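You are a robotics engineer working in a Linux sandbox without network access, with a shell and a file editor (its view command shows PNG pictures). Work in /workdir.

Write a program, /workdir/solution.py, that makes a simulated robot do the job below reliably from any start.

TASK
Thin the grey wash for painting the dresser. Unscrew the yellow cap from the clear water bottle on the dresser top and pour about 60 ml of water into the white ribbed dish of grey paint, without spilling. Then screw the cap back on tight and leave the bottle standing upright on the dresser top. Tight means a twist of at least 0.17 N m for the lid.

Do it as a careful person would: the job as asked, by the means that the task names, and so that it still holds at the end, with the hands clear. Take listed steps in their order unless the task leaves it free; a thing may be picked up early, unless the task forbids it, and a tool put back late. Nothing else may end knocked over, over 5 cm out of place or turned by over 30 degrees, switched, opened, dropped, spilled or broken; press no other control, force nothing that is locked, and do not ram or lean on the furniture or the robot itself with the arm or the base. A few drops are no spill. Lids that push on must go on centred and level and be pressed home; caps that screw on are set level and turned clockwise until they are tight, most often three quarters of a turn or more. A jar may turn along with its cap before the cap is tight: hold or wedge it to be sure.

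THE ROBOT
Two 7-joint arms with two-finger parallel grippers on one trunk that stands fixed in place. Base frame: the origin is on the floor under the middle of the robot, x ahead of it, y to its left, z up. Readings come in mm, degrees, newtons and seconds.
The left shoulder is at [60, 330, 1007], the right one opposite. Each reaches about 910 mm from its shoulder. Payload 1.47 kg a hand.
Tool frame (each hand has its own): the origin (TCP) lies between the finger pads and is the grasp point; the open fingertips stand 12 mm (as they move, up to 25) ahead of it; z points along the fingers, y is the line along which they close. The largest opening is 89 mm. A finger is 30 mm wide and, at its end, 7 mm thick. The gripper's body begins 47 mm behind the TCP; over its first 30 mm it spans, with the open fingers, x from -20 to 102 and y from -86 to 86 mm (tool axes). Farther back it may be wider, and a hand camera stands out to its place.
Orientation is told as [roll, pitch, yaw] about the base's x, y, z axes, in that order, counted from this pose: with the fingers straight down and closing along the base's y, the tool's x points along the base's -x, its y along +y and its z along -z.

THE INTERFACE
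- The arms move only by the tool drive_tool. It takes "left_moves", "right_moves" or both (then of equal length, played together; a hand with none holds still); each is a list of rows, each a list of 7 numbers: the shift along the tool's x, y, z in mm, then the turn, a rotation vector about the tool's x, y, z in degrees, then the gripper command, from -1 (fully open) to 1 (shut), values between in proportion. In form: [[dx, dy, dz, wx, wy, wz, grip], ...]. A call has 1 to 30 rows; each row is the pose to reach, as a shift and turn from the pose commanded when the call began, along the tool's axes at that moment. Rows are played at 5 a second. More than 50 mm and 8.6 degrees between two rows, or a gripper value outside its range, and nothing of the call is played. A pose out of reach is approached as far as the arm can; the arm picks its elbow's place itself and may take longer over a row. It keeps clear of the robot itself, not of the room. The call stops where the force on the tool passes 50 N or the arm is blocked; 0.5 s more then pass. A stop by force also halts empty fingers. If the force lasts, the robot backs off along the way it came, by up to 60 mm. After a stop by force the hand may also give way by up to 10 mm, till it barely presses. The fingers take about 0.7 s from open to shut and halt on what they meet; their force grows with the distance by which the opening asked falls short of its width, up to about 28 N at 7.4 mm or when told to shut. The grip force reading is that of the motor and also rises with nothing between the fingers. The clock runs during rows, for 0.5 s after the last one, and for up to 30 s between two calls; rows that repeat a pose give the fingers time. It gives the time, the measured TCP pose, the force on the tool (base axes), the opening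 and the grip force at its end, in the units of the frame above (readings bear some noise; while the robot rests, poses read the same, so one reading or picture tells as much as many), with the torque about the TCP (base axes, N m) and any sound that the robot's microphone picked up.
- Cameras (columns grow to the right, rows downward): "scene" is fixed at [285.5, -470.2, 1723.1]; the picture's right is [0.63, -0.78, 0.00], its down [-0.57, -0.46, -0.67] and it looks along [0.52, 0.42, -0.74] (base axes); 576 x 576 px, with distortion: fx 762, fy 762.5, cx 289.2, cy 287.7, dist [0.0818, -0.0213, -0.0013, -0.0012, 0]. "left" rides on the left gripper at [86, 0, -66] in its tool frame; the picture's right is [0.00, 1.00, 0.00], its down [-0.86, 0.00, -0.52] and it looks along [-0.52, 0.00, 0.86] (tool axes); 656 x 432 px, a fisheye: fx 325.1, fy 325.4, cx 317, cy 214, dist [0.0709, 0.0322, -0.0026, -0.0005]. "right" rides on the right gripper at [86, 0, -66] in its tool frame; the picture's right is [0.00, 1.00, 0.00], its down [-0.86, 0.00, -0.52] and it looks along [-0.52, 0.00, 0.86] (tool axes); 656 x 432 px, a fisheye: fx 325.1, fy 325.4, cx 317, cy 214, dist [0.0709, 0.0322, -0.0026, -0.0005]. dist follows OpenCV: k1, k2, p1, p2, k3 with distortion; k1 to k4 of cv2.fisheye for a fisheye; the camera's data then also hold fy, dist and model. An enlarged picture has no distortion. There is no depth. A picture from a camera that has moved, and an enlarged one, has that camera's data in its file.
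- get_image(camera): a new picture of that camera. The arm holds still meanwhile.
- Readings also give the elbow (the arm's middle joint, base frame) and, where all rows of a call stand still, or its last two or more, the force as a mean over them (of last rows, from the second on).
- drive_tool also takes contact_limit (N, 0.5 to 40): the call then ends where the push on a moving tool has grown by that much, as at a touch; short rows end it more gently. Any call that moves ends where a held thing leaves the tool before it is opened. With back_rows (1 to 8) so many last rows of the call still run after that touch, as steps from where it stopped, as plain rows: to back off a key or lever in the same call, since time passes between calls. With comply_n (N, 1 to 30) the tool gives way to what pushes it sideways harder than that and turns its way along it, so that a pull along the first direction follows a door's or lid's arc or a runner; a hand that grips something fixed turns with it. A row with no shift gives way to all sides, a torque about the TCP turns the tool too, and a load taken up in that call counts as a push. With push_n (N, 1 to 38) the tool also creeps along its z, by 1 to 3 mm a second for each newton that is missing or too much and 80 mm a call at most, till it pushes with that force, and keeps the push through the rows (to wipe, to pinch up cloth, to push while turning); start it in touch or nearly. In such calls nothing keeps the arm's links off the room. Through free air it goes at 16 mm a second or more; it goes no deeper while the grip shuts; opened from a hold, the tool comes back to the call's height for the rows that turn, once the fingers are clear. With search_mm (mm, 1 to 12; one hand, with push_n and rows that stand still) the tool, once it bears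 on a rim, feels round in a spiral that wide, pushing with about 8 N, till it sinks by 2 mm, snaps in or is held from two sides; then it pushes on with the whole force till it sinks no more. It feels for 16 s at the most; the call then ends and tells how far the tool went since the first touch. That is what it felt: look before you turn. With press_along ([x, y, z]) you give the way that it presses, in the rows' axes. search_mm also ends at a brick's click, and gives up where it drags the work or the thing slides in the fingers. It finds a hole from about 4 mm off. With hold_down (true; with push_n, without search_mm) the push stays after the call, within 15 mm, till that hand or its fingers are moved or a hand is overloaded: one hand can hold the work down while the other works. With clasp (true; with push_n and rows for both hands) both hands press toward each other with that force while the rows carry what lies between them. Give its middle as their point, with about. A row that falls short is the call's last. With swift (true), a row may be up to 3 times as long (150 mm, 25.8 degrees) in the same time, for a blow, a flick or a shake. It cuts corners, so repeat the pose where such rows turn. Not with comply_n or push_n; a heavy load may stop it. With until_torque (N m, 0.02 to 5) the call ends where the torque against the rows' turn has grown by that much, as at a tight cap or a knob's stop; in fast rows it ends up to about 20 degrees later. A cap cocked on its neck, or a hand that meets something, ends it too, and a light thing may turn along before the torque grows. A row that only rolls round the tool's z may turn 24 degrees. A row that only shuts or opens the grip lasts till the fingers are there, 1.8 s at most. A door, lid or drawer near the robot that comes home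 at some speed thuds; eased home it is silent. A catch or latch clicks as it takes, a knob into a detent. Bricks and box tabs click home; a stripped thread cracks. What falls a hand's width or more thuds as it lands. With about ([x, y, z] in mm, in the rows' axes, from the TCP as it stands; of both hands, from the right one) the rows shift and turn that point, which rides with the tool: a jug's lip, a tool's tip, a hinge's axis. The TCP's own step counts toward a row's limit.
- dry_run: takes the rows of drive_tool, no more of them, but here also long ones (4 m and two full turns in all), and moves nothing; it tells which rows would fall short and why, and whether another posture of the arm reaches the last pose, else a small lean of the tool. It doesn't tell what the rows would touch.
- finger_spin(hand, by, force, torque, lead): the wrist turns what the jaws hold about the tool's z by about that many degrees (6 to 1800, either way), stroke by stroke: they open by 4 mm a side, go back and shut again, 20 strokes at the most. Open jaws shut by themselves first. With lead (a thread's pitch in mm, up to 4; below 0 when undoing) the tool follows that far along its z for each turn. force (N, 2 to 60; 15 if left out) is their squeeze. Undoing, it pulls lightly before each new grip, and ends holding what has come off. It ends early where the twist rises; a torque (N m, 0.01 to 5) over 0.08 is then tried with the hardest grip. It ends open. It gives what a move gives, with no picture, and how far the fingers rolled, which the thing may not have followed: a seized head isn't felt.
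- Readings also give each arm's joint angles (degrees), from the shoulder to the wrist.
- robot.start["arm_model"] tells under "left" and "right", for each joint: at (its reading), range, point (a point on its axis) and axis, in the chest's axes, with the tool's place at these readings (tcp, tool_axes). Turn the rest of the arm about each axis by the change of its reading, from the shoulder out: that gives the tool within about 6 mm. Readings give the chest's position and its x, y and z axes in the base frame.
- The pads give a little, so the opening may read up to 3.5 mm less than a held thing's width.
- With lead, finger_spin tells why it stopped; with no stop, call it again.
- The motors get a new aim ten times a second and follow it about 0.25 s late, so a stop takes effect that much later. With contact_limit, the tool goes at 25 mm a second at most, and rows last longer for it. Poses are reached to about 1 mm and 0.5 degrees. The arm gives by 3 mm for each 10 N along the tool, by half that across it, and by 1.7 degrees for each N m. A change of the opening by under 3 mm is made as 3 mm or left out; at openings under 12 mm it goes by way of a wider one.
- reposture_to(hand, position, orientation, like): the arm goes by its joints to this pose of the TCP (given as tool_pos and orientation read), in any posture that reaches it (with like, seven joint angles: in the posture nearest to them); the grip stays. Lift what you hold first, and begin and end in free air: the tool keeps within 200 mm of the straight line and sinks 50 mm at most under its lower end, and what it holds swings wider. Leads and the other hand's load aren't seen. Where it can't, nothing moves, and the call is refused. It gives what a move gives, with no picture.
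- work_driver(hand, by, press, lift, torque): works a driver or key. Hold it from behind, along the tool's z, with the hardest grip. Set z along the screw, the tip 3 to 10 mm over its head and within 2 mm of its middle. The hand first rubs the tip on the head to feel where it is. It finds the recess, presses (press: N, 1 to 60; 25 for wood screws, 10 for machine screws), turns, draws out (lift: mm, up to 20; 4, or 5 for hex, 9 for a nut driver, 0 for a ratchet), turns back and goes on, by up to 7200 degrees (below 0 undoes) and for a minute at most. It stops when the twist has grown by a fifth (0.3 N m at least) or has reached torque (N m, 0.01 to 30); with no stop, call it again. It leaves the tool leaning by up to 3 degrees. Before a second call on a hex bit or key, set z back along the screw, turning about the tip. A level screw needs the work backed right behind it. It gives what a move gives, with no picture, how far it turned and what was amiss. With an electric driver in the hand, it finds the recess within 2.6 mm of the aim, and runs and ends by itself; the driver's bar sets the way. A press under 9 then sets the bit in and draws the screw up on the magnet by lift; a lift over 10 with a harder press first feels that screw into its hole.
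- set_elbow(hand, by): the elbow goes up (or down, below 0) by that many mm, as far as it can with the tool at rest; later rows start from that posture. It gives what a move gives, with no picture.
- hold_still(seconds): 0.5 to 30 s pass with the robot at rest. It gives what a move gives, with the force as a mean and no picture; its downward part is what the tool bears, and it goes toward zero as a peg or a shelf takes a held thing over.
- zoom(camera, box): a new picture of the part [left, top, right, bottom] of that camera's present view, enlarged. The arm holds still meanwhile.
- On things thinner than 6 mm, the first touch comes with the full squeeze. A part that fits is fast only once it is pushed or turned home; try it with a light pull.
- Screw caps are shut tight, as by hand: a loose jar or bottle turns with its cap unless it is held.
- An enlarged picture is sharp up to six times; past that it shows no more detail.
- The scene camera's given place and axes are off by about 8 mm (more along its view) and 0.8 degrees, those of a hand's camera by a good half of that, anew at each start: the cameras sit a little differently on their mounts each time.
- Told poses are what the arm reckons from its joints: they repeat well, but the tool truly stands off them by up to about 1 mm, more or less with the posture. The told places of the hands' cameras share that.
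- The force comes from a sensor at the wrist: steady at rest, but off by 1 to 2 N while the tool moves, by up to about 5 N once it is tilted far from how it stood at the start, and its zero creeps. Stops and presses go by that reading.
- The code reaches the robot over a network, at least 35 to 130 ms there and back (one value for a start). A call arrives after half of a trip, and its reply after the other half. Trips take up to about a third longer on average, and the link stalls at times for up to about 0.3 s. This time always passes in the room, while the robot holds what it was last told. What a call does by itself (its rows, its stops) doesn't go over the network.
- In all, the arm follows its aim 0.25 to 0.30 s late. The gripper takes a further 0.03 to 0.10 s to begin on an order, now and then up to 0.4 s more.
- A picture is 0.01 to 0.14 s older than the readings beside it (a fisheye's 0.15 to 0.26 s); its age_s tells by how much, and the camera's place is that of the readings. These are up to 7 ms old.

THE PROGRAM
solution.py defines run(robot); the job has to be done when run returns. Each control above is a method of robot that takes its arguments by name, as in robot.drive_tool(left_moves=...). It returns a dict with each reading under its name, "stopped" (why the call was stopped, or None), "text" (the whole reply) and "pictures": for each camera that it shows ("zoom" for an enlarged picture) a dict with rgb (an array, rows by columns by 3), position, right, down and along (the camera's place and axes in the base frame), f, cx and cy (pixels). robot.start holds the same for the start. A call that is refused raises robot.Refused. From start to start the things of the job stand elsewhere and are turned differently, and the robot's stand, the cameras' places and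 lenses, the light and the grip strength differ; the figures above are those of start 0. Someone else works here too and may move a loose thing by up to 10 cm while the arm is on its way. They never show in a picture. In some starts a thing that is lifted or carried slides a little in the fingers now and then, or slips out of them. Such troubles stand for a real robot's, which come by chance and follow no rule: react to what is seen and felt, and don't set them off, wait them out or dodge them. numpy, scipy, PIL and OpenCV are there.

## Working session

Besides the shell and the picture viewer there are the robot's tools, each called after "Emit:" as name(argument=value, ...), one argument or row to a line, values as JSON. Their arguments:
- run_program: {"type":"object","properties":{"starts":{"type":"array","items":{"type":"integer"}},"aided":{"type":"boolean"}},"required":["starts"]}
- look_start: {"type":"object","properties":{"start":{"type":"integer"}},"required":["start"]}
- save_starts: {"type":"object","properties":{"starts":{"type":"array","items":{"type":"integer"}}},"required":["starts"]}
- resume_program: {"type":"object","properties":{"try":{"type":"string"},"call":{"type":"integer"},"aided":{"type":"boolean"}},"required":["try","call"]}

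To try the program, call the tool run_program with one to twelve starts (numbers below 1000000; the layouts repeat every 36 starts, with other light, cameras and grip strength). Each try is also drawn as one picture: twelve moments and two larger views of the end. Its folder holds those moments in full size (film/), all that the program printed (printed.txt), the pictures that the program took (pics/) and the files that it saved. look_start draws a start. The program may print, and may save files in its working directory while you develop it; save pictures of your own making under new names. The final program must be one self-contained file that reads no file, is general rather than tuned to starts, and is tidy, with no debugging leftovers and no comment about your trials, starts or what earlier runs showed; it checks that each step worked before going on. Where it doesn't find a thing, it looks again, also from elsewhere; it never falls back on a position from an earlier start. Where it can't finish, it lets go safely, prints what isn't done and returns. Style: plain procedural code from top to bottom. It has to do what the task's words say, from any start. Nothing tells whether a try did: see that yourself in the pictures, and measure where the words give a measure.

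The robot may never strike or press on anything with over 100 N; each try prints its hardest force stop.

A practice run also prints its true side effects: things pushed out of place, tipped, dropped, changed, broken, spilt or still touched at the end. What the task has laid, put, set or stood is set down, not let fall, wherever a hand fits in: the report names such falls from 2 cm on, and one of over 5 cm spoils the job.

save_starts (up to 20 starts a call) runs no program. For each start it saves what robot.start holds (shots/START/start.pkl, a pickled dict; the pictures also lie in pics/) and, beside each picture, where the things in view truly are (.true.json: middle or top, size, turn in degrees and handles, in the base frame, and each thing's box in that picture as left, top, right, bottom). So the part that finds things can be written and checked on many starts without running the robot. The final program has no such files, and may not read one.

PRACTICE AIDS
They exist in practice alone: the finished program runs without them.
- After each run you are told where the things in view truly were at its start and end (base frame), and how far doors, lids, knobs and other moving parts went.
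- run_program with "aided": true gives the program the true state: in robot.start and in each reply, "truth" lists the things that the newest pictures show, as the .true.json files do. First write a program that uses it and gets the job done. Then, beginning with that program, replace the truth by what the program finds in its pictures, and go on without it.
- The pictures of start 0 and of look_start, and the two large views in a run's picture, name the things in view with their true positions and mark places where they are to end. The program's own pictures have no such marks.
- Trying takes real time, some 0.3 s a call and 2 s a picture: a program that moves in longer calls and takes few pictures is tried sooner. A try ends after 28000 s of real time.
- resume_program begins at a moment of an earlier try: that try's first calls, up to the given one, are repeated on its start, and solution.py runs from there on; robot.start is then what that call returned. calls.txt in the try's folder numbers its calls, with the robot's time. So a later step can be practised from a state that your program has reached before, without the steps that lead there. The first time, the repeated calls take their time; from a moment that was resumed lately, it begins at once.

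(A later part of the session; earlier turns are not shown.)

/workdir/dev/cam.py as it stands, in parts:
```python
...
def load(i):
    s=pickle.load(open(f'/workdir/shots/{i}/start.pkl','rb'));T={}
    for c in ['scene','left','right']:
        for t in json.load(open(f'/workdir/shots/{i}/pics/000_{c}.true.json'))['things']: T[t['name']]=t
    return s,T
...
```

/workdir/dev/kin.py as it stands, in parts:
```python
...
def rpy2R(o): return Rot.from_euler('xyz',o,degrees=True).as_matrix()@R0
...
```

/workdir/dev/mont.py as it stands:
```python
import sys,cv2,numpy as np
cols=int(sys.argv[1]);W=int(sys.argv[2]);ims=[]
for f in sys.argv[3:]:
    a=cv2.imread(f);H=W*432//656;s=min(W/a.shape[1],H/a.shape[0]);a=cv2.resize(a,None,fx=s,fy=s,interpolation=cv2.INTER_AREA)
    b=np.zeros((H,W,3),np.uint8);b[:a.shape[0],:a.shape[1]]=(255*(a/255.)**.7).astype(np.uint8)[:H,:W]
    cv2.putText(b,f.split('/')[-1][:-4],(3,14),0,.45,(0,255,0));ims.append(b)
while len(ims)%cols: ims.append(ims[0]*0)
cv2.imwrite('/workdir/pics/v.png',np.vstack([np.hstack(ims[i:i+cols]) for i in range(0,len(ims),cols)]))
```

Emit:
run_program(
  starts=[60,61,62,63,64,65,66,67,68,69,70,71],
  aided=true,
)

```text
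start 60: the program ran to its end; ended at 2 s after 4 calls; force stops 0; side effects: none; picture: runs/011_start60/film.png
truly, at the start (base frame, mm): water bottle middle [505.0, 359.0, 964.0], turned -46.0 degrees; paint dish middle [747.0, -33.0, 888.0], turned -4.0 degrees; lid middle [505.0, 359.0, 1063.0], turned -46.0 degrees; paint brush middle [610.0, -130.0, 871.0], turned -90.0 degrees
truly, at the end (base frame, mm): water bottle middle [505.0, 359.0, 964.0], turned -46.0 degrees; paint dish middle [747.0, -33.0, 888.0], turned -4.0 degrees; lid middle [505.0, 359.0, 1063.0], turned -46.0 degrees

start 61: the program ran to its end; ended at 2 s after 4 calls; force stops 0; side effects: none; picture: runs/011_start61/film.png
truly, at the start (base frame, mm): water bottle middle [554.0, 47.0, 964.0], turned 86.0 degrees; paint dish middle [886.0, -238.0, 888.0], turned -9.0 degrees; lid middle [554.0, 47.0, 1063.0], turned 86.0 degrees
truly, at the end (base frame, mm): water bottle middle [554.0, 47.0, 964.0], turned 86.0 degrees; paint dish middle [886.0, -238.0, 888.0], turned -9.0 degrees; lid middle [554.0, 47.0, 1063.0], turned 86.0 degrees

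start 62: the program ran to its end; ended at 3 s after 4 calls; force stops 0; side effects: none; picture: runs/011_start62/film.png
truly, at the start (base frame, mm): water bottle middle [595.0, 247.0, 964.0], turned 144.0 degrees; paint dish middle [828.0, -14.0, 888.0], turned 60.0 degrees; lid middle [595.0, 247.0, 1063.0], turned 144.0 degrees; paint brush middle [610.0, -138.0, 871.0], turned -90.0 degrees
truly, at the end (base frame, mm): water bottle middle [595.0, 247.0, 964.0], turned 144.0 degrees; paint dish middle [828.0, -14.0, 888.0], turned 60.0 degrees; lid middle [595.0, 247.0, 1063.0], turned 144.0 degrees

start 63: the program crashed; ended at 0 s after 1 calls; force stops 0; side effects: none; picture: runs/011_start63/film.png
truly, at the start (base frame, mm): water bottle middle [667.0, 269.0, 964.0], turned 103.0 degrees; paint dish middle [867.0, -92.0, 888.0], turned 137.0 degrees
truly, at the end (base frame, mm): water bottle middle [667.0, 269.0, 964.0], turned 103.0 degrees; paint dish middle [867.0, -92.0, 888.0], turned 137.0 degrees
Traceback (most recent call last):
  File "solution.py", line 88, in run
    G.r=robot.drive_tool(**mv);out={'pics':{},'truth':{},'r':{k:v for k,v in G.r.items() if k!='pictures'}}
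        ~~~~~~~~~~~~~~~~^^^^^^
Refused: row 1 steps farther than a row can; nothing moved

start 64: the program ran to its end; ended at 2 s after 4 calls; force stops 0; side effects: none; picture: runs/011_start64/film.png
truly, at the start (base frame, mm): water bottle middle [633.0, 247.0, 964.0], turned -144.0 degrees; paint dish middle [778.0, 52.0, 888.0], turned 65.0 degrees; lid middle [633.0, 247.0, 1063.0], turned -144.0 degrees; paint brush middle [610.0, -194.0, 871.0], turned -90.0 degrees
truly, at the end (base frame, mm): water bottle middle [633.0, 247.0, 964.0], turned -144.0 degrees; paint dish middle [778.0, 52.0, 888.0], turned 65.0 degrees; lid middle [633.0, 247.0, 1063.0], turned -144.0 degrees

start 65: the program ran to its end; ended at 2 s after 4 calls; force stops 0; side effects: none; picture: runs/011_start65/film.png
truly, at the start (base frame, mm): water bottle middle [565.0, 132.0, 964.0], turned 106.0 degrees; paint dish middle [724.0, -51.0, 888.0], turned -45.0 degrees; lid middle [565.0, 132.0, 1063.0], turned 106.0 degrees; paint brush middle [510.0, -300.0, 871.0], turned -90.0 degrees
truly, at the end (base frame, mm): water bottle middle [565.0, 132.0, 964.0], turned 106.0 degrees; paint dish middle [724.0, -51.0, 888.0], turned -45.0 degrees; lid middle [565.0, 132.0, 1063.0], turned 106.0 degrees

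start 66: the program ran to its end; ended at 2 s after 4 calls; force stops 0; side effects: none; picture: runs/011_start66/film.png
truly, at the start (base frame, mm): water bottle middle [552.0, 166.0, 964.0], turned -160.0 degrees; paint dish middle [840.0, -208.0, 888.0], turned -110.0 degrees; lid middle [552.0, 166.0, 1063.0], turned -160.0 degrees
truly, at the end (base frame, mm): water bottle middle [552.0, 166.0, 964.0], turned -160.0 degrees; paint dish middle [840.0, -208.0, 888.0], turned -110.0 degrees; lid middle [552.0, 166.0, 1063.0], turned -160.0 degrees

start 67: the program ran to its end; ended at 2 s after 4 calls; force stops 0; side effects: none; picture: runs/011_start67/film.png
truly, at the start (base frame, mm): water bottle middle [546.0, 252.0, 964.0], turned -123.0 degrees; paint dish middle [563.0, 108.0, 888.0], turned 95.0 degrees; lid middle [546.0, 252.0, 1063.0], turned -123.0 degrees
truly, at the end (base frame, mm): water bottle middle [546.0, 252.0, 964.0], turned -123.0 degrees; paint dish middle [563.0, 108.0, 888.0], turned 95.0 degrees; lid middle [546.0, 252.0, 1063.0], turned -123.0 degrees

start 68: the program ran to its end; ended at 3 s after 4 calls; force stops 0; side effects: none; picture: runs/011_start68/film.png
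truly, at the start (base frame, mm): water bottle middle [555.0, 334.0, 964.0], turned 4.0 degrees; paint dish middle [550.0, 196.0, 888.0], turned 5.0 degrees; lid middle [555.0, 334.0, 1063.0], turned 4.0 degrees
truly, at the end (base frame, mm): water bottle middle [555.0, 334.0, 964.0], turned 4.0 degrees; paint dish middle [550.0, 196.0, 888.0], turned 5.0 degrees; lid middle [555.0, 334.0, 1063.0], turned 4.0 degrees

start 69: the program ran to its end; ended at 3 s after 4 calls; force stops 0; side effects: none; picture: runs/011_start69/film.png
truly, at the start (base frame, mm): water bottle middle [659.0, -173.0, 964.0], turned 147.0 degrees; paint dish middle [788.0, -275.0, 888.0], turned -24.0 degrees; lid middle [659.0, -173.0, 1063.0], turned 147.0 degrees
truly, at the end (base frame, mm): water bottle middle [659.0, -173.0, 964.0], turned 147.0 degrees; paint dish middle [788.0, -275.0, 888.0], turned -24.0 degrees; lid middle [659.0, -173.0, 1063.0], turned 147.0 degrees

start 70: the program ran to its end; ended at 3 s after 4 calls; force stops 0; side effects: none; picture: runs/011_start70/film.png
truly, at the start (base frame, mm): water bottle middle [598.0, 130.0, 964.0], turned -51.0 degrees; paint dish middle [761.0, 22.0, 888.0], turned 44.0 degrees; lid middle [598.0, 130.0, 1063.0], turned -51.0 degrees; paint brush middle [560.0, -130.0, 871.0], turned -90.0 degrees
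truly, at the end (base frame, mm): water bottle middle [598.0, 130.0, 964.0], turned -51.0 degrees; paint dish middle [761.0, 22.0, 888.0], turned 44.0 degrees; lid middle [598.0, 130.0, 1063.0], turned -51.0 degrees

start 71: the program ran to its end; ended at 3 s after 4 calls; force stops 0; side effects: none; picture: runs/011_start71/film.png
truly, at the start (base frame, mm): water bottle middle [817.0, -118.0, 964.0], turned -9.0 degrees; paint dish middle [512.0, -83.0, 888.0], turned -95.0 degrees
truly, at the end (base frame, mm): water bottle middle [817.0, -118.0, 964.0], turned -9.0 degrees; paint dish middle [512.0, -83.0, 888.0], turned -95.0 degrees
```

```bash
cd /workdir/dev; cat >> cam.py <<'E'
import glob
def look(i):
    d=pickle.load(open(glob.glob(f'/workdir/runs/0[01]?_start{36+i}/look.pkl')[0],'rb'));_,T=load(i)
    return d['pics'],{**T,**d['truth']}
E
cat > o2.py <<'E'
from cam import *
ims=[]
for i in range(36):
    P,T=look(i)
    g=lambda n:(T[n]['centre'][:2] if n in T else None)
    print(i,[[int(x) for x in g(n)] if g(n) else None for n in ['water bottle','paint dish','paint brush','long drawer','wooden candle block','keepsake box lid']])
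    if i in (0,1,6,18,30,35): ims+= [P['left']['rgb'],P['right']['rgb']]
ims=[cv2.resize((255*(a/255.)**.7).astype(np.uint8),None,fx=.65,fy=.65,interpolation=cv2.INTER_AREA) for a in ims]
cv2.imwrite('../pics/v.png',np.vstack([np.hstack(ims[k:k+4]) for k in (0,4,8)])[...,::-1])
E
python3 o2.py
```

```text
0 [[652, -143], [829, -141], None, None, None, None]
1 [[821, -13], [644, 18], None, None, None, None]
2 [[593, 273], [883, 175], None, None, None, None]
3 [[713, -70], [703, -217], [509, -350], None, None, None]
4 [[554, 110], [582, -20], None, None, None, None]
5 [[689, -61], [548, -13], None, None, None, None]
6 [[588, 388], [538, 151], None, None, None, None]
7 [[504, 386], [722, 16], [560, -125], None, None, None]
8 [[583, 192], [772, -43], [610, -160], None, None, None]
9 [[704, 145], [741, -228], None, None, None, None]
10 [[573, 229], [540, -40], None, None, None, None]
11 [[730, -48], [562, 44], [516, -300], None, None, None]
12 [[734, -7], [534, 150], None, None, None, None]
13 [[471, 223], [650, -148], None, None, None, None]
14 [[524, 146], [744, -69], None, None, None, None]
15 [[631, 324], [648, 134], None, None, None, None]
16 [[578, 403], [666, 166], None, None, None, None]
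17 [[614, 362], [736, 31], None, None, None, None]Traceback (most recent call last):
  File "/workdir/dev/o2.py", line 4, in <module>
    P,T=look(i)
        ~~~~^^^
  File "/workdir/dev/cam.py", line 27, in look
    d=pickle.load(open(glob.glob(f'/workdir/runs/0[01]?_start{36+i}/look.pkl')[0],'rb'));_,T=load(i)
                       ~~~~~~~~~~~~~~~~~~~~~~~~~~~~~~~~~~~~~~~~~~~~~~~~~~~~~~~^^^
IndexError: list index out of range
```

View /workdir/pics/v.png

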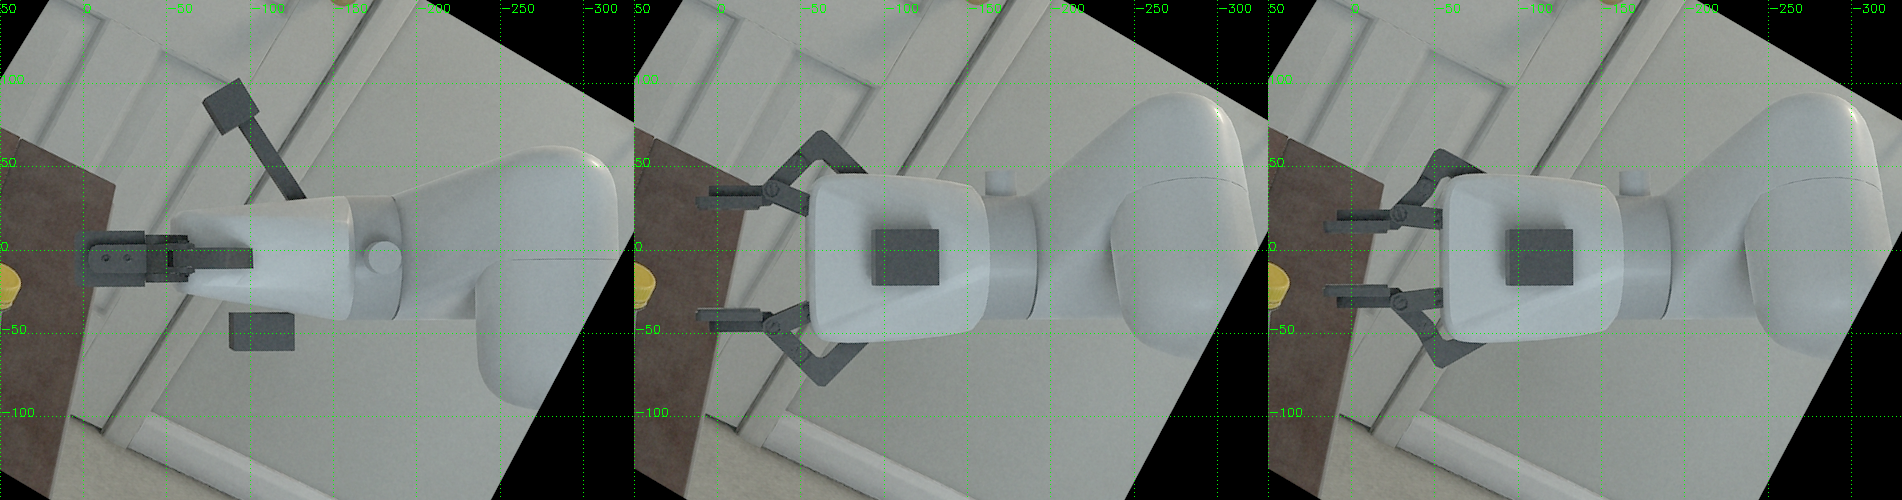

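```bash
cd /workdir/dev; python3 - <<'E'
from cam import *
for i in range(36):
    s,T=load(i)
    if max(abs(np.array(s['left_orientation']+s['right_orientation'])))>2 or i in(18,21,27): print(i,s['left_orientation'],s['right_orientation'],s['left_joint angles'],s['right_joint angles'])
for f in glob.glob('../runs/01[01]_start5[47]/pics/000_[lr]*.json')+glob.glob('../runs/011_start63/pics/000_[lr]*.json'): d=json.load(open(f));print(f[8:],d['position'],d['along'])
E
sed -i 's/for i in range(36):/for i in [k for k in range(36) if k not in (18,21,27)]:/; s/^    print.*//; s/(0,1,6,18,30,35)/(0,1,6,22,30,35)/' o2.py; python3 o2.py
```

```text
18 [0.0, 0.0, 0.1] [0.1, 0.0, 0.1] [83.6, -52.8, -31.6, 100.8, -30.1, 123.5, -134.5] [43.7, -11.8, 4.8, 94.6, 1.0, 97.1, -131.5]
21 [0.0, 0.0, -0.1] [0.0, 0.0, 0.0] [62.1, -31.3, -22.3, 100.6, -12.0, 108.5, -141.0] [39.9, -8.9, -4.2, 80.9, -0.7, 107.9, -144.5]
27 [0.1, -0.1, 0.0] [0.0, 0.0, -0.1] [59.9, -33.3, -20.2, 90.5, -12.8, 120.5, -143.7] [35.7, -8.5, 0.5, 84.0, 0.1, 104.6, -143.8]
010_start54/pics/000_left.json [117.2, 586.7, 1366.5] [0.5149, -0.0023, -0.8572]
010_start54/pics/000_right.json [232.0, -30.4, 1325.8] [0.5162, -0.0017, -0.8566]
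010_start57/pics/000_left.json [152.9, 563.3, 1313.2] [0.5168, 0.0007, -0.8561]
010_start57/pics/000_right.json [225.1, -75.0, 1324.7] [0.5165, 0.0008, -0.8563]
011_start63/pics/000_left.json [191.5, 665.8, 1268.2] [0.5183, 0.0017, -0.8552]
011_start63/pics/000_right.json [232.1, -31.2, 1293.4] [0.5157, 0.0007, -0.8568]
```

View /workdir/pics/v.png

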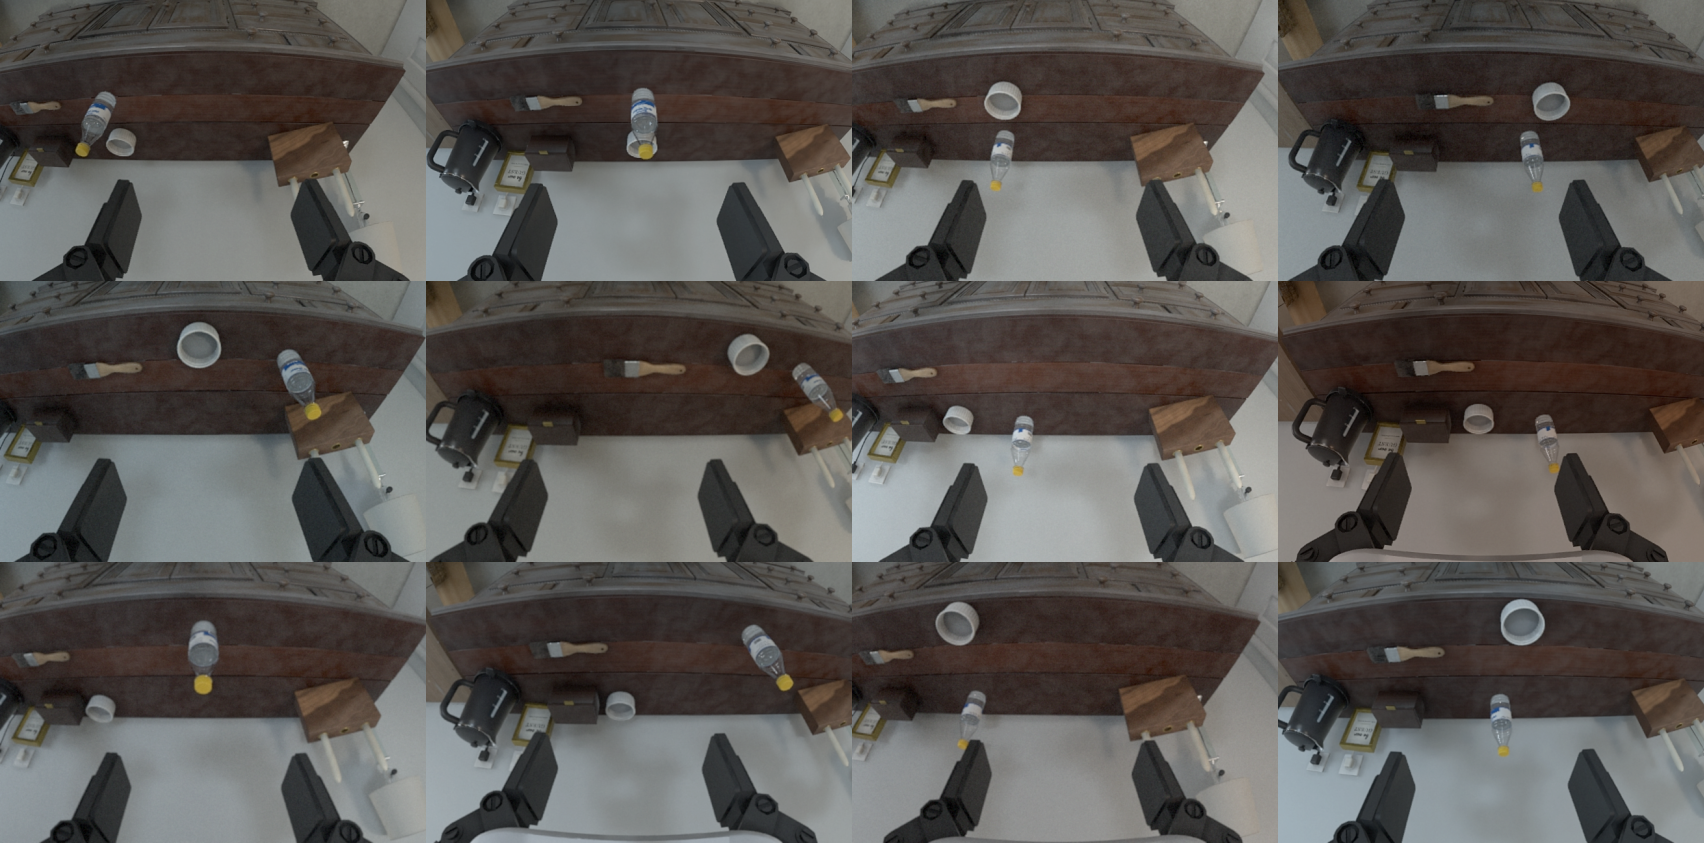

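```bash
cd /workdir/dev; python3 - <<'E'
from cam import *
from kin import *
rows=[]
for i in range(36):
    s,T=load(i)
    for h in ('left','right'):
        c=s['pictures'][h];R=rpy2R(s[h+'_orientation']);p=R.T@(c['position']-s[h+'_tool_pos']);a=R.T@c['along'];r=R.T@c['right']
        rows.append([*p,np.degrees(np.arctan2(-a[0],a[2])),a[1],r[0],c['f'],c['cx'],c['cy'],*c['rgb'].shape[:2],c['dist'][0]])
    if i<8: print(np.round(rows[-2],2).tolist(),np.round(rows[-1][:7],1).tolist(),c['model'],s['pictures']['scene']['f'],s['pictures']['scene']['rgb'].shape)
rows=np.array(rows);print(rows.min(0).round(2).tolist(),rows.max(0).round(2).tolist(),sep='\n')
print({load(i)[0]['pictures'][c].get('model') for i in range(36) for c in ('left','right')},{load(i)[0]['pictures']['scene'].get('model') for i in range(36)})
E
```

```text
[86.22, 0.0, -66.95, 31.24, 0.0, -0.0, 325.1, 317.0, 214.0, 432.0, 656.0, 0.07] [86.8, -0.2, -66.0, 31.2, 0.0, -0.0, 325.1] fisheye 762.0 (576, 576, 3)
[87.02, 0.13, -66.95, 31.24, -0.0, -0.0, 325.1, 317.0, 214.0, 432.0, 656.0, 0.07] [86.3, -0.0, -65.9, 31.2, -0.0, -0.0, 325.1] fisheye 529.7 (576, 576, 3)
[88.58, 0.34, -66.26, 31.06, 0.0, 0.0, 325.1, 317.0, 214.0, 432.0, 656.0, 0.07] [86.3, -0.1, -65.9, 31.0, 0.0, 0.0, 325.1] fisheye 574.3 (576, 576, 3)
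[86.2, 0.33, -67.3, 31.15, -0.0, -0.0, 325.1, 317.0, 214.0, 432.0, 656.0, 0.07] [86.6, -0.2, -66.2, 31.1, -0.0, -0.0, 325.1] fisheye 694.4 (576, 576, 3)
[86.1, 0.35, -67.1, 31.17, -0.0, 0.0, 325.1, 317.0, 214.0, 432.0, 656.0, 0.07] [86.4, 0.3, -66.3, 31.2, -0.0, -0.0, 325.1] fisheye 762.0 (576, 576, 3)
[86.7, 0.7, -67.3, 31.04, 0.0, 0.0, 325.1, 317.0, 214.0, 432.0, 656.0, 0.07] [86.2, -0.1, -66.0, 31.0, 0.0, -0.0, 325.1] fisheye 762.0 (576, 576, 3)
[86.18, -0.42, -67.45, 31.07, 0.0, -0.0, 325.1, 317.0, 214.0, 432.0, 656.0, 0.07] [86.4, -0.4, -65.9, 31.1, 0.0, 0.0, 325.1] fisheye 708.4 (576, 576, 3)
[86.28, -0.45, -67.05, 31.09, 0.0, 0.0, 325.1, 317.0, 214.0, 432.0, 656.0, 0.07] [86.8, 0.1, -66.0, 31.1, 0.0, 0.0, 325.1] fisheye 525.7 (576, 576, 3)
[84.2, -0.7, -67.55, 31.0, -0.0, -0.0, 325.1, 317.0, 214.0, 432.0, 656.0, 0.07]
[88.58, 0.7, -62.8, 31.24, 0.0, 0.0, 325.1, 317.0, 214.0, 432.0, 656.0, 0.07]
{'fisheye'} {'radial'}
```

```bash
cd /workdir/dev
cat > p1_move.py <<'E'
"""Thin the grey wash: uncap the water bottle, pour 60 ml into the dish, cap the bottle again.

One hand (the holder) takes the bottle from the side and pours by rolling its wrist; the other
(the capper) works the cap from above. The amount is read from the level in the dish.
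Lengths are in mm and angles in degrees. A pose is a pair (position, axes as columns).
"""
import warnings
from types import SimpleNamespace

import cv2
import numpy as np
from scipy import ndimage
from scipy.optimize import least_squares
from scipy.spatial.transform import Rotation

WANTED_ML = 60.0
TIGHT_NM = 0.35

DRESSER_HEIGHT = 863.0
DRESSER_DEPTH = 455.0
BOTTLE_RADIUS = 32.0
BOTTLE_HEIGHT = 203.0
MOUTH_RADIUS = 11.0
GRIP_HEIGHT = 110.0
CAP_MIDDLE = 199.5
RING_MIDDLE = 188.5
DISH_RADIUS = 50.0
DISH_HEIGHT = 50.0

HANDS = ("left", "right")
SIDE = {"left": 1, "right": -1}
OTHER = {"left": "right", "right": "left"}
OPEN, SHUT = -1.0, 1.0
UP = np.array([0.0, 0.0, 1.0])
FINGERS_DOWN = np.diag([-1.0, 1.0, -1.0])

job = SimpleNamespace()


class Trouble(Exception):
    """A step did not work and cannot be put right."""


# ---------------------------------------------------------------- poses and moves

def turn(axis, degrees):
    return Rotation.from_rotvec(np.multiply.outer(np.radians(degrees), axis)).as_matrix()


def axes_of(orientation):
    return Rotation.from_euler("xyz", orientation, degrees=True).as_matrix() @ FINGERS_DOWN


def turn_between(first, second):
    """Rotation vector from one set of axes to another, in the first one's axes."""
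    return np.degrees(Rotation.from_matrix(first.T @ second).as_rotvec())


def level_axes(heading):
    """Fingers level and pointing along the heading, with the camera on top."""
    return turn(UP, heading) @ np.array([[0.0, 0, 1], [0, -1, 0], [1, 0, 0]])


def down_axes(yaw):
    return turn(UP, yaw) @ FINGERS_DOWN


def heading_of(axes):
    return float(np.degrees(np.arctan2(axes[1, 2], axes[0, 2])))


def above(place, height):
    """The point at this height over a place on the dresser top."""
    return np.array([place[0], place[1], job.top + height])


def flat_distance(a, b):
    return float(np.hypot(a[0] - b[0], a[1] - b[1]))


def grip_for(opening):
    return 1.0 - 2.0 * opening / 89.0


def reading(hand, name):
    return np.array(job.reply[f"{hand}_{name}"], float)


def pose_of(hand):
    return reading(hand, "tool_pos"), axes_of(reading(hand, "orientation"))


def resync(hand):
    job.aim[hand] = pose_of(hand)


def line(start, end, step=30.0, swing=7.0):
    """Evenly spaced poses from one pose (left out) to another."""
    spin = turn_between(start[1], end[1])
    count = int(max(1, np.ceil(np.linalg.norm(end[0] - start[0]) / step), np.ceil(np.linalg.norm(spin) / swing)))
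    return [(start[0] + (end[0] - start[0]) * share, start[1] @ turn(spin, share))
            for share in np.arange(1, count + 1) / count]


def follow(paths, **options):
    """Drive each hand through its list of poses. Returns why the robot stopped, or None."""
    length = max(len(poses) for poses in paths.values())
    for first in range(0, length, 30):
        moves, ends = {}, {}
        for hand, poses in paths.items():
            position, axes = job.aim[hand]
            part = (poses + poses[-1:] * (length - len(poses)))[first:first + 30]
            moves[hand + "_moves"] = [[*(axes.T @ (p - position)).tolist(), *turn_between(axes, a).tolist(),
                                       float(job.grip[hand])] for p, a in part]
            ends[hand] = part[-1]
        job.reply = job.robot.drive_tool(**moves, **options)
        job.aim.update(ends)
        if job.reply["stopped"] or "push_n" in options:
            for hand in paths:
                resync(hand)
        if job.reply["stopped"]:
            return job.reply["stopped"]
    return None


def move(hand, position=None, axes=None, step=30.0, swing=7.0, rest=0, **options):
    start = job.aim[hand]
    end = (start[0] if position is None else np.array(position, float), start[1] if axes is None else axes)
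    return follow({hand: line(start, end, step, swing) + [end] * rest}, **options)


def travel(hand, poses):
    """Follow a path through free air, and check that the hand got to its end."""
    stopped = follow({hand: poses})
    if stopped:
        raise Trouble(f"the {hand} hand was stopped on its way ({stopped})")
    position, axes = pose_of(hand)
    if np.linalg.norm(position - poses[-1][0]) > 6 or np.linalg.norm(turn_between(axes, poses[-1][1])) > 4:
        resync(hand)
        raise Trouble(f"the {hand} hand did not reach its place")


def go(hand, position=None, axes=None, step=30.0, swing=7.0):
    start = job.aim[hand]
    end = (start[0] if position is None else np.array(position, float), start[1] if axes is None else axes)
    travel(hand, line(start, end, step, swing))


def settle(hand, position, axes):
    """Go to a pose in free air and take out what error remains."""
    go(hand, position, axes)
    for _ in range(2):
        wait(0.5)
        now, now_axes = pose_of(hand)
        if np.linalg.norm(now - position) < 0.5 and np.linalg.norm(turn_between(now_axes, axes)) < 0.35:
            return
        resync(hand)
        go(hand, position, axes)


def roll(hand, degrees, swing=20.0, **options):
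    """Turn the hand about its own z."""
    position, axes = job.aim[hand]
    count = int(max(1, np.ceil(abs(degrees) / swing)))
    for part in np.array_split(np.arange(1, count + 1), int(np.ceil(abs(degrees) / 150 + 0.01))):
        stopped = follow({hand: [(position, axes @ turn(UP, degrees * k / count)) for k in part]}, **options)
        if stopped:
            return stopped
    return None


def set_grip(hand, grip):
    job.grip[hand] = grip
    move(hand, rest=1)
    return float(reading(hand, "width"))


def wait(seconds):
    job.reply = job.robot.hold_still(seconds=seconds)


def reposture(hand, position, axes, joints):
    with warnings.catch_warnings():
        warnings.simplefilter("ignore")
        orientation = Rotation.from_matrix(axes @ FINGERS_DOWN).as_euler("xyz", degrees=True)
    job.reply = job.robot.reposture_to(hand=hand, position=[float(v) for v in position],
                                       orientation=orientation.tolist(), like=[float(v) for v in joints])
    job.aim[hand] = (np.array(position, float), axes)
    if job.reply["stopped"] or np.linalg.norm(pose_of(hand)[0] - position) > 6:
        resync(hand)
        raise Trouble(f"the {hand} arm could not change its posture")


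E
cat > p3_see.py <<'E'
# ---------------------------------------------------------------- pictures

def picture(camera):
    return job.robot.get_image(camera=camera)["pictures"][camera]


def camera_axes(view):
    return np.array([view["right"], view["down"], view["along"]], float)


def distort(view, x, y):
    """Lens model: from the ideal picture plane (for a fisheye, angles) to the real one."""
    k = view.get("dist")
    r2 = x * x + y * y
    if view.get("model") == "fisheye":
        gain = 1 + r2 * (k[0] + r2 * (k[1] + r2 * (k[2] + r2 * k[3])))
        return x * gain, y * gain
    if k is None:
        return x, y
    r2 = np.minimum(r2, 1.5)
    gain = 1 + r2 * (k[0] + r2 * (k[1] + r2 * k[4]))
    return (x * gain + 2 * k[2] * x * y + k[3] * (r2 + 2 * x * x),
            y * gain + k[2] * (r2 + 2 * y * y) + 2 * k[3] * x * y)


def project(view, points):
    x, y, z = np.moveaxis((np.asarray(points, float) - view["position"]) @ camera_axes(view).T, -1, 0)
    if view.get("model") == "fisheye":
        off = np.hypot(x, y) + 1e-9
        scale = np.minimum(np.arctan2(off, z), 1.6) / off
    else:
        scale = 1 / np.maximum(z, 1e-3)
    x, y = distort(view, x * scale, y * scale)
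    return np.stack([view["f"] * x + view["cx"], view.get("fy", view["f"]) * y + view["cy"]], -1)


def rays(view, pixels):
    pixels = np.asarray(pixels, float)
    u = (pixels[..., 0] - view["cx"]) / view["f"]
    v = (pixels[..., 1] - view["cy"]) / view.get("fy", view["f"])
    x, y = u, v
    for _ in range(15):
        du, dv = distort(view, x, y)
        x, y = x + 0.8 * (u - du), y + 0.8 * (v - dv)
    off = np.hypot(x, y) + 1e-9
    z = off / np.tan(off) if view.get("model") == "fisheye" else np.ones_like(x)
    ray = np.stack([x, y, z], -1) @ camera_axes(view)
    return ray / np.linalg.norm(ray, axis=-1, keepdims=True)


def sample(view, image, points):
    """The image's values at these points in space; nan outside the picture."""
    pixels = np.clip(project(view, points), -1e4, 1e4).astype(np.float32)
    flat = pixels.reshape(-1, pixels.shape[-2], 2)
    values = cv2.remap(image.astype(np.float32), flat[..., 0], flat[..., 1], cv2.INTER_LINEAR,
                       borderMode=cv2.BORDER_CONSTANT, borderValue=(np.nan,) * 4)
    return values.reshape(pixels.shape[:-1] + image.shape[2:])


def circle(radius, height, count=48):
    angles = np.linspace(0, 2 * np.pi, count, endpoint=False)
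    return np.stack([radius * np.cos(angles), radius * np.sin(angles), np.full(count, float(height))], -1)


def outline(*circles):
    return np.vstack([circle(radius, height) for radius, height in circles])


CAP_SHAPE = outline((14.0, 6.5), (15.8, 4.5), (15.8, -6.5))
RING_SHAPE = outline((15.2, 2.3), (15.2, -2.3))
CAPPED_SHAPE = np.vstack([CAP_SHAPE, RING_SHAPE + (RING_MIDDLE - CAP_MIDDLE) * UP])


def yellow_blobs(view, join=0):
    """Outlines (as pixels) of the strongly yellow patches in a picture."""
    rgb = cv2.GaussianBlur(view["rgb"].astype(np.float32), (0, 0), 0.8)
    red, green, blue = np.moveaxis(rgb, -1, 0)
    strength = np.minimum(red, green) - blue
    core = (strength > 0.4 * np.maximum(red, green)) & (strength > 18) & (red > 0.92 * green)
    joined = ndimage.binary_dilation(core, iterations=join) if join else core
    labels, _ = ndimage.label(joined)
    blobs = []
    for index, box in enumerate(ndimage.find_objects(labels), 1):
        box = tuple(slice(max(0, part.start - 4), part.stop + 4) for part in box)
        own = (labels[box] == index) & core[box]
        if own.sum() < 12:
            continue
        near = cv2.dilate(own.astype(np.uint8), np.ones((3, 3), np.uint8))
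        peak = ndimage.maximum_filter(np.where(own, strength[box], 0), 7)
        share = np.where(near, strength[box] / np.maximum(peak, 1), 0)
        fine = cv2.resize(share.astype(np.float32), None, fx=4, fy=4, interpolation=cv2.INTER_LINEAR) > 0.5
        hull = cv2.convexHull(np.argwhere(fine)[:, ::-1].astype(np.int32))[:, 0]
        pixels = (hull + 0.5) / 4 - 0.5 + [box[1].start, box[0].start]
        cut = pixels.min() < 1.5 or (pixels.max(0) > np.array(rgb.shape[1::-1]) - 2.5).any()
        blobs.append(SimpleNamespace(pixels=pixels, middle=(pixels.min(0) + pixels.max(0)) / 2, cut=cut,
                                     area=fine.sum() / 16, filled=fine.sum() / max(1, cv2.contourArea(hull))))
    return blobs


def fit_outline(view, blob, shape, height=None):
    """Where a convex shape must be to show as this blob, at a given height or at any.

    Returns the place and the mean misfit of the two outlines in mm.
    """
    eye = np.array(view["position"], float)
    ahead = rays(view, blob.middle)
    across = np.cross(ahead, view["down"])
    across /= np.linalg.norm(across)
    angles = np.linspace(0, 2 * np.pi, 32, endpoint=False)
    ways = np.outer(np.cos(angles), across) + np.outer(np.sin(angles), np.cross(ahead, across))

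    def extent(vectors):
        return ((vectors @ ways.T) / np.maximum(vectors @ ahead, 1e-3)[:, None]).max(0)

    seen = extent(rays(view, blob.pixels))
    if height is None:
        distance = extent(shape + 200 * ahead).mean() * 200 / seen.mean()
    else:
        distance = float(np.clip((height - eye[2]) / min(ahead[2], -0.02), 30, 5000))
    guess = eye + distance * ahead

    def place(values):
        return values if height is None else np.append(values, height)

    fit = least_squares(lambda values: (extent(shape + place(values) - eye) - seen) * distance,
                        guess if height is None else guess[:2], loss="soft_l1", f_scale=0.4, max_nfev=40)
    return place(fit.x), float(np.abs(fit.fun).mean())


def over_dresser(place):
    return 380 < place[0] < 1000 and abs(place[1]) < 650


def find_bottle(views):
    """The yellow cap on its bottle, where at least two cameras agree on it; else None."""
    found = []
    for number, view in enumerate(views):
        for blob in yellow_blobs(view, join=1):
            if blob.filled < 0.7 or blob.cut:
                continue
            place, misfit = fit_outline(view, blob, CAPPED_SHAPE, job.top + CAP_MIDDLE)
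            if over_dresser(place) and misfit < 4.5:
                found.append((number, place, place - view["position"]))
    best = None
    for _, place, _ in found:
        weight, total, seen_by = np.zeros((3, 3)), np.zeros(3), set()
        for number, other, sight in found:
            distance = np.linalg.norm(sight)
            sideways = np.eye(3) - np.outer(sight, sight) / distance ** 2
            if number not in seen_by and np.linalg.norm(sideways @ (other - place)) < 18 + 0.025 * distance:
                seen_by.add(number)
                weight += sideways / (distance + 300) ** 2
                total += sideways @ other / (distance + 300) ** 2
        if len(seen_by) >= 2 and (best is None or len(seen_by) > best[0]):
            best = len(seen_by), np.linalg.solve(weight[:2, :2], total[:2] - weight[:2, 2] * place[2])
    return None if best is None else best[1]


def dish_match(view, xs, ys):
    """For a grid of places, how much the picture looks like a pale dish on dark wood there."""
    grey = cv2.GaussianBlur(view["rgb"].min(2).astype(np.float32), (0, 0), 0.7)
    bright = np.log(grey + 8)
    grid = np.stack(np.meshgrid(xs, ys, [job.top], indexing="ij"), -1)[:, :, 0]
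    facing = np.arctan2(view["position"][1] - grid[..., 1], view["position"][0] - grid[..., 0])

    def at(radius, height, angle):
        angle = facing + np.radians(angle)
        offset = np.stack([radius * np.cos(angle), radius * np.sin(angle), np.full_like(angle, height)], -1)
        return sample(view, bright, grid + offset)

    steps = [at(43, 48, angle) - at(58, 50, angle) for angle in range(105, 256, 25)]
    steps += [at(45, 8, angle) - at(57, 0, angle) for angle in range(-75, 76, 25)]
    steps += [at(44, height, angle) - at(58, height, angle) for angle in (-90, 90) for height in (20, 40)]
    return np.nan_to_num(np.clip(steps, -0.3, 0.8)).mean(0) / 0.8


def find_dish(views, near=None, reach=130):
    """The dish, from as many views as show it; else None."""
    if near is None:
        xs, ys = np.arange(job.front + 20, job.front + DRESSER_DEPTH, 4.0), np.arange(-500, 550, 4.0)
    else:
        xs, ys = (np.arange(middle - reach, middle + reach, 3.0) for middle in near[:2])
    matches = [dish_match(view, xs, ys) for view in views]
    total = sum(ndimage.maximum_filter(np.maximum(match, 0) ** 3, 5) for match in matches)
    i, j = np.unravel_index(np.argmax(ndimage.gaussian_filter(total, 1)), total.shape)
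    window = np.s_[max(0, i - 6):i + 7, max(0, j - 6):j + 7]
    places, weights = [], []
    for view, match in zip(views, matches):
        part = match[window]
        if part.max() > 0.6:
            share = np.maximum(part - 0.9 * part.max(), 0)
            places.append([share.sum(1) @ xs[window[0]], share.sum(0) @ ys[window[1]]] / share.sum())
            weights.append(part.max() ** 4 / np.linalg.norm(above(places[-1], 0) - view["position"]) ** 2)
    return np.average(places, 0, weights) if places else None


def map_dresser(views):
    """Find the front edge of the dresser top, and which parts of the top are bare wood."""
    xs, ys = np.arange(340, 1060, 4.0), np.arange(-600, 700, 4.0)
    grid = np.stack(np.meshgrid(xs, ys, [job.top], indexing="ij"), -1)[:, :, 0]
    tops = [np.log(sample(view, cv2.GaussianBlur(view["rgb"].astype(np.float32), (0, 0), 1), grid) + 6)
            for view in views]
    with warnings.catch_warnings():
        warnings.simplefilter("ignore")
        across = np.nanmean([np.nanmedian(top[:, (ys > -300) & (ys < 400)], 1) for top in tops], 0)
    rise = np.nan_to_num(np.roll(across, -2, 0) - np.roll(across, 2, 0))
    back = xs[np.argmax(np.where((xs > 780) & (xs < 1040), rise.mean(1), 0))]
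    job.front = xs[np.argmax(np.where(abs(xs - back + DRESSER_DEPTH) < 45, rise[:, 0] - 1.3 * rise[:, 1], -9))]
    on_top = ((xs > job.front + 6) & (xs < back - 10))[:, None] & np.ones(len(ys), bool)
    bare = np.zeros(on_top.shape, bool)
    for top in tops:
        light, redness = top[..., 1], ndimage.gaussian_filter(top[..., 0] - top[..., 1], 1)
        usual = on_top & (abs(ys - 50) < 350) & np.isfinite(redness)
        bare |= (light < np.median(light[usual]) + 0.55) & (redness > np.percentile(redness[usual], 25) - 0.1)
    things = ndimage.binary_opening(on_top & ~bare, iterations=1)
    job.map = SimpleNamespace(x=xs[0], y=ys[0], cell=4.0, free=4.0 * ndimage.distance_transform_edt(~things))


E
cat > off.py <<'E'
import sys,pickle,json,glob
from cam import load,look
src=''.join(open(f'/workdir/dev/{p}.py').read() for p in ['p1_move','p2_plan','p3_see','p4_job'] if glob.glob(f'/workdir/dev/{p}.py'))
exec(src)
np.set_printoptions(precision=1,suppress=True,linewidth=200)
job.top=863.
E
cat > t1.py <<'E'
exec(open('off.py').read())
import time
ims=[]
for i in [k for k in range(36) if k not in (18,21,27)]:
    P,T=look(i);V=[P[c] for c in ('left','right','scene')];t=time.time()
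    map_dresser(V[:2]);b=find_bottle(V);d=find_dish(V)
    tb,td=np.array(T['water bottle']['centre'][:2]),np.array(T['paint dish']['centre'][:2])
    xs,ys=np.arange(job.front+20,job.front+455,4.),np.arange(-500,550,4.);far=np.hypot(*np.meshgrid(xs-td[0],ys-td[1],indexing='ij'))>40
    M=[dish_match(v,xs,ys) for v in V]
    print(i,job.front,None if b is None else b-tb,None if d is None else d-td,[round(float(m[~far].max()),2) for m in M],[round(float(m[far].max()),2) for m in M],round(time.time()-t,1))
    X,Y=np.meshgrid(np.arange(340,1060,4.),np.arange(-600,700,4.),indexing='ij')
    im=(255*(np.nan_to_num(sample(V[1],V[1]['rgb'],np.stack([X,Y,X*0+863],-1)))/255)**.6).astype(np.uint8);im[job.map.free==0,1]=200;im[int((job.front-340)/4),::3]=(255,0,0)
    if i%2==0: ims.append(im[::-1,::-1])
cv2.imwrite('../pics/v.png',np.vstack([np.hstack(ims[k:k+4]) for k in range(0,16,4)])[...,::-1])
E
python3 t1.py
```

```text
0 504.0 [0.7 2.3] [0.2 6.2] [1.0, 0.81, 0.7] [0.53, 0.54, 0.59] 0.4
1 504.0 [ 0.3 -2.8] [-0.3 -2. ] [1.0, 1.0, 1.0] [0.51, 0.51, 0.49] 0.4
2 508.0 [1.5 3. ] [ 0.3 -3.3] [0.77, 0.79, 1.0] [0.6, 0.6, 0.47] 0.4
3 460.0 [3.9 1.8] [ 5.1 -0.3] [1.0, 1.0, 0.85] [0.61, 0.61, 0.41] 0.4
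4 508.0 [-0.  -5.7] [-0.6 -8.6] [1.0, 1.0, 0.75] [0.56, 0.58, 0.53] 0.4
5 460.0 [0.9 1.1] [4.3 0.6] [1.0, 1.0, 1.0] [0.55, 0.52, 0.49] 0.4
6 456.0 [-1.1  0.1] [-2.8 -7.1] [1.0, 1.0, 0.95] [0.6, 0.53, 0.31] 0.4
7 404.0 [-6.8  6.6] [-5.9  2.1] [1.0, 1.0, 1.0] [0.57, 0.51, 0.5] 0.4
8 464.0 [ 5.1 -2.3] [ 9.7 -3.4] [1.0, 1.0, 1.0] [0.62, 0.66, 0.49] 0.4
9 456.0 [-0.6 -1.8] [ 4.4 -7.4] [1.0, 1.0, 1.0] [0.55, 0.61, 0.48] 0.4
10 452.0 [-3.8 -4. ] [-2.2 -4.4] [1.0, 1.0, 1.0] [0.49, 0.63, 0.46] 0.4
11 460.0 [-4.5 -0.5] [-0.8 -2. ] [1.0, 1.0, 1.0] [0.48, 0.47, 0.53] 0.4
12 456.0 [-1.6  2.2] [-0.6 -0. ] [1.0, 1.0, 1.0] [0.45, 0.49, 0.52] 0.4
13 420.0 [2.9 1.2] [1.3 1.1] [1.0, 1.0, 1.0] [0.59, 0.64, 0.34] 0.4
14 416.0 [ 7.2 -2. ] [ 2.6 -1.4] [1.0, 1.0, 1.0] [0.54, 0.6, 0.51] 0.4
15 508.0 [-1.5 -2.3] [-0.1 -3.8] [1.0, 1.0, 1.0] [0.62, 0.62, 0.42] 0.4
16 460.0 [-5.8 -7.2] [-0.8 -5.1] [1.0, 1.0, 1.0] [0.53, 0.6, 0.5] 0.4
17 460.0 [6.3 0.5] [ 4.5 -6.3] [1.0, 1.0, 1.0] [0.59, 0.53, 0.88] 0.4
19 508.0 [-5.4  1.9] [-0.6 -0.4] [1.0, 1.0, 0.91] [0.56, 0.59, 0.54] 0.4
20 412.0 [ 2.6 -0.4] [ 0.5 -0.9] [1.0, 1.0, 1.0] [0.49, 0.5, 0.53] 0.4
22 464.0 [15.1  3.3] [-4.4  0.4] [0.94, 0.97, 1.0] [0.37, 0.39, 0.8] 0.4
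23 500.0 [-3.2 -1.7] [-1.6  0.9] [0.74, 0.8, 0.71] [0.67, 0.5, 0.58] 0.3
24 456.0 [-1.8  1.2] [ 1.1 -7.6] [1.0, 1.0, 1.0] [0.5, 0.58, 0.43] 0.3
25 508.0 [ 1.2 -3. ] [-0.9 -5.9] [0.82, 0.75, 0.93] [0.49, 0.55, 0.48] 0.4
26 460.0 [3.4 1.4] [ 0.9 -1.5] [0.81, 0.85, 1.0] [0.57, 0.59, 0.63] 0.4
28 456.0 [1.9 4. ] [5.  0.8] [1.0, 1.0, 1.0] [0.56, 0.52, 0.61] 0.4
29 460.0 [ 2.1 -5.4] [ 1.7 -8.1] [1.0, 1.0, 1.0] [0.54, 0.6, 0.45] 0.4
30 464.0 [ 4.  -3.6] [ -0.2 -13.9] [0.81, 0.81, 1.0] [0.52, 0.59, 0.91] 0.4
31 416.0 [ 1.  -0.5] [ 1.6 -0. ] [1.0, 1.0, 0.91] [0.54, 0.62, 0.5] 0.4
32 456.0 [ 3.5 -0.1] [ 1.4 -1.7] [1.0, 1.0, 0.87] [0.53, 0.58, 0.44] 0.3
33 512.0 [4.2 1.4] [14.3 -3.6] [0.74, 1.0, 1.0] [0.6, 0.51, 1.0] 0.4
34 412.0 [-2.8 -5.1] [-6.6 -5.8] [0.97, 0.99, 1.0] [0.55, 0.57, 0.57] 0.4
35 460.0 [1.5 1. ] [3.4 2.8] [1.0, 1.0, 0.88] [0.52, 0.42, 0.54] 0.4
```

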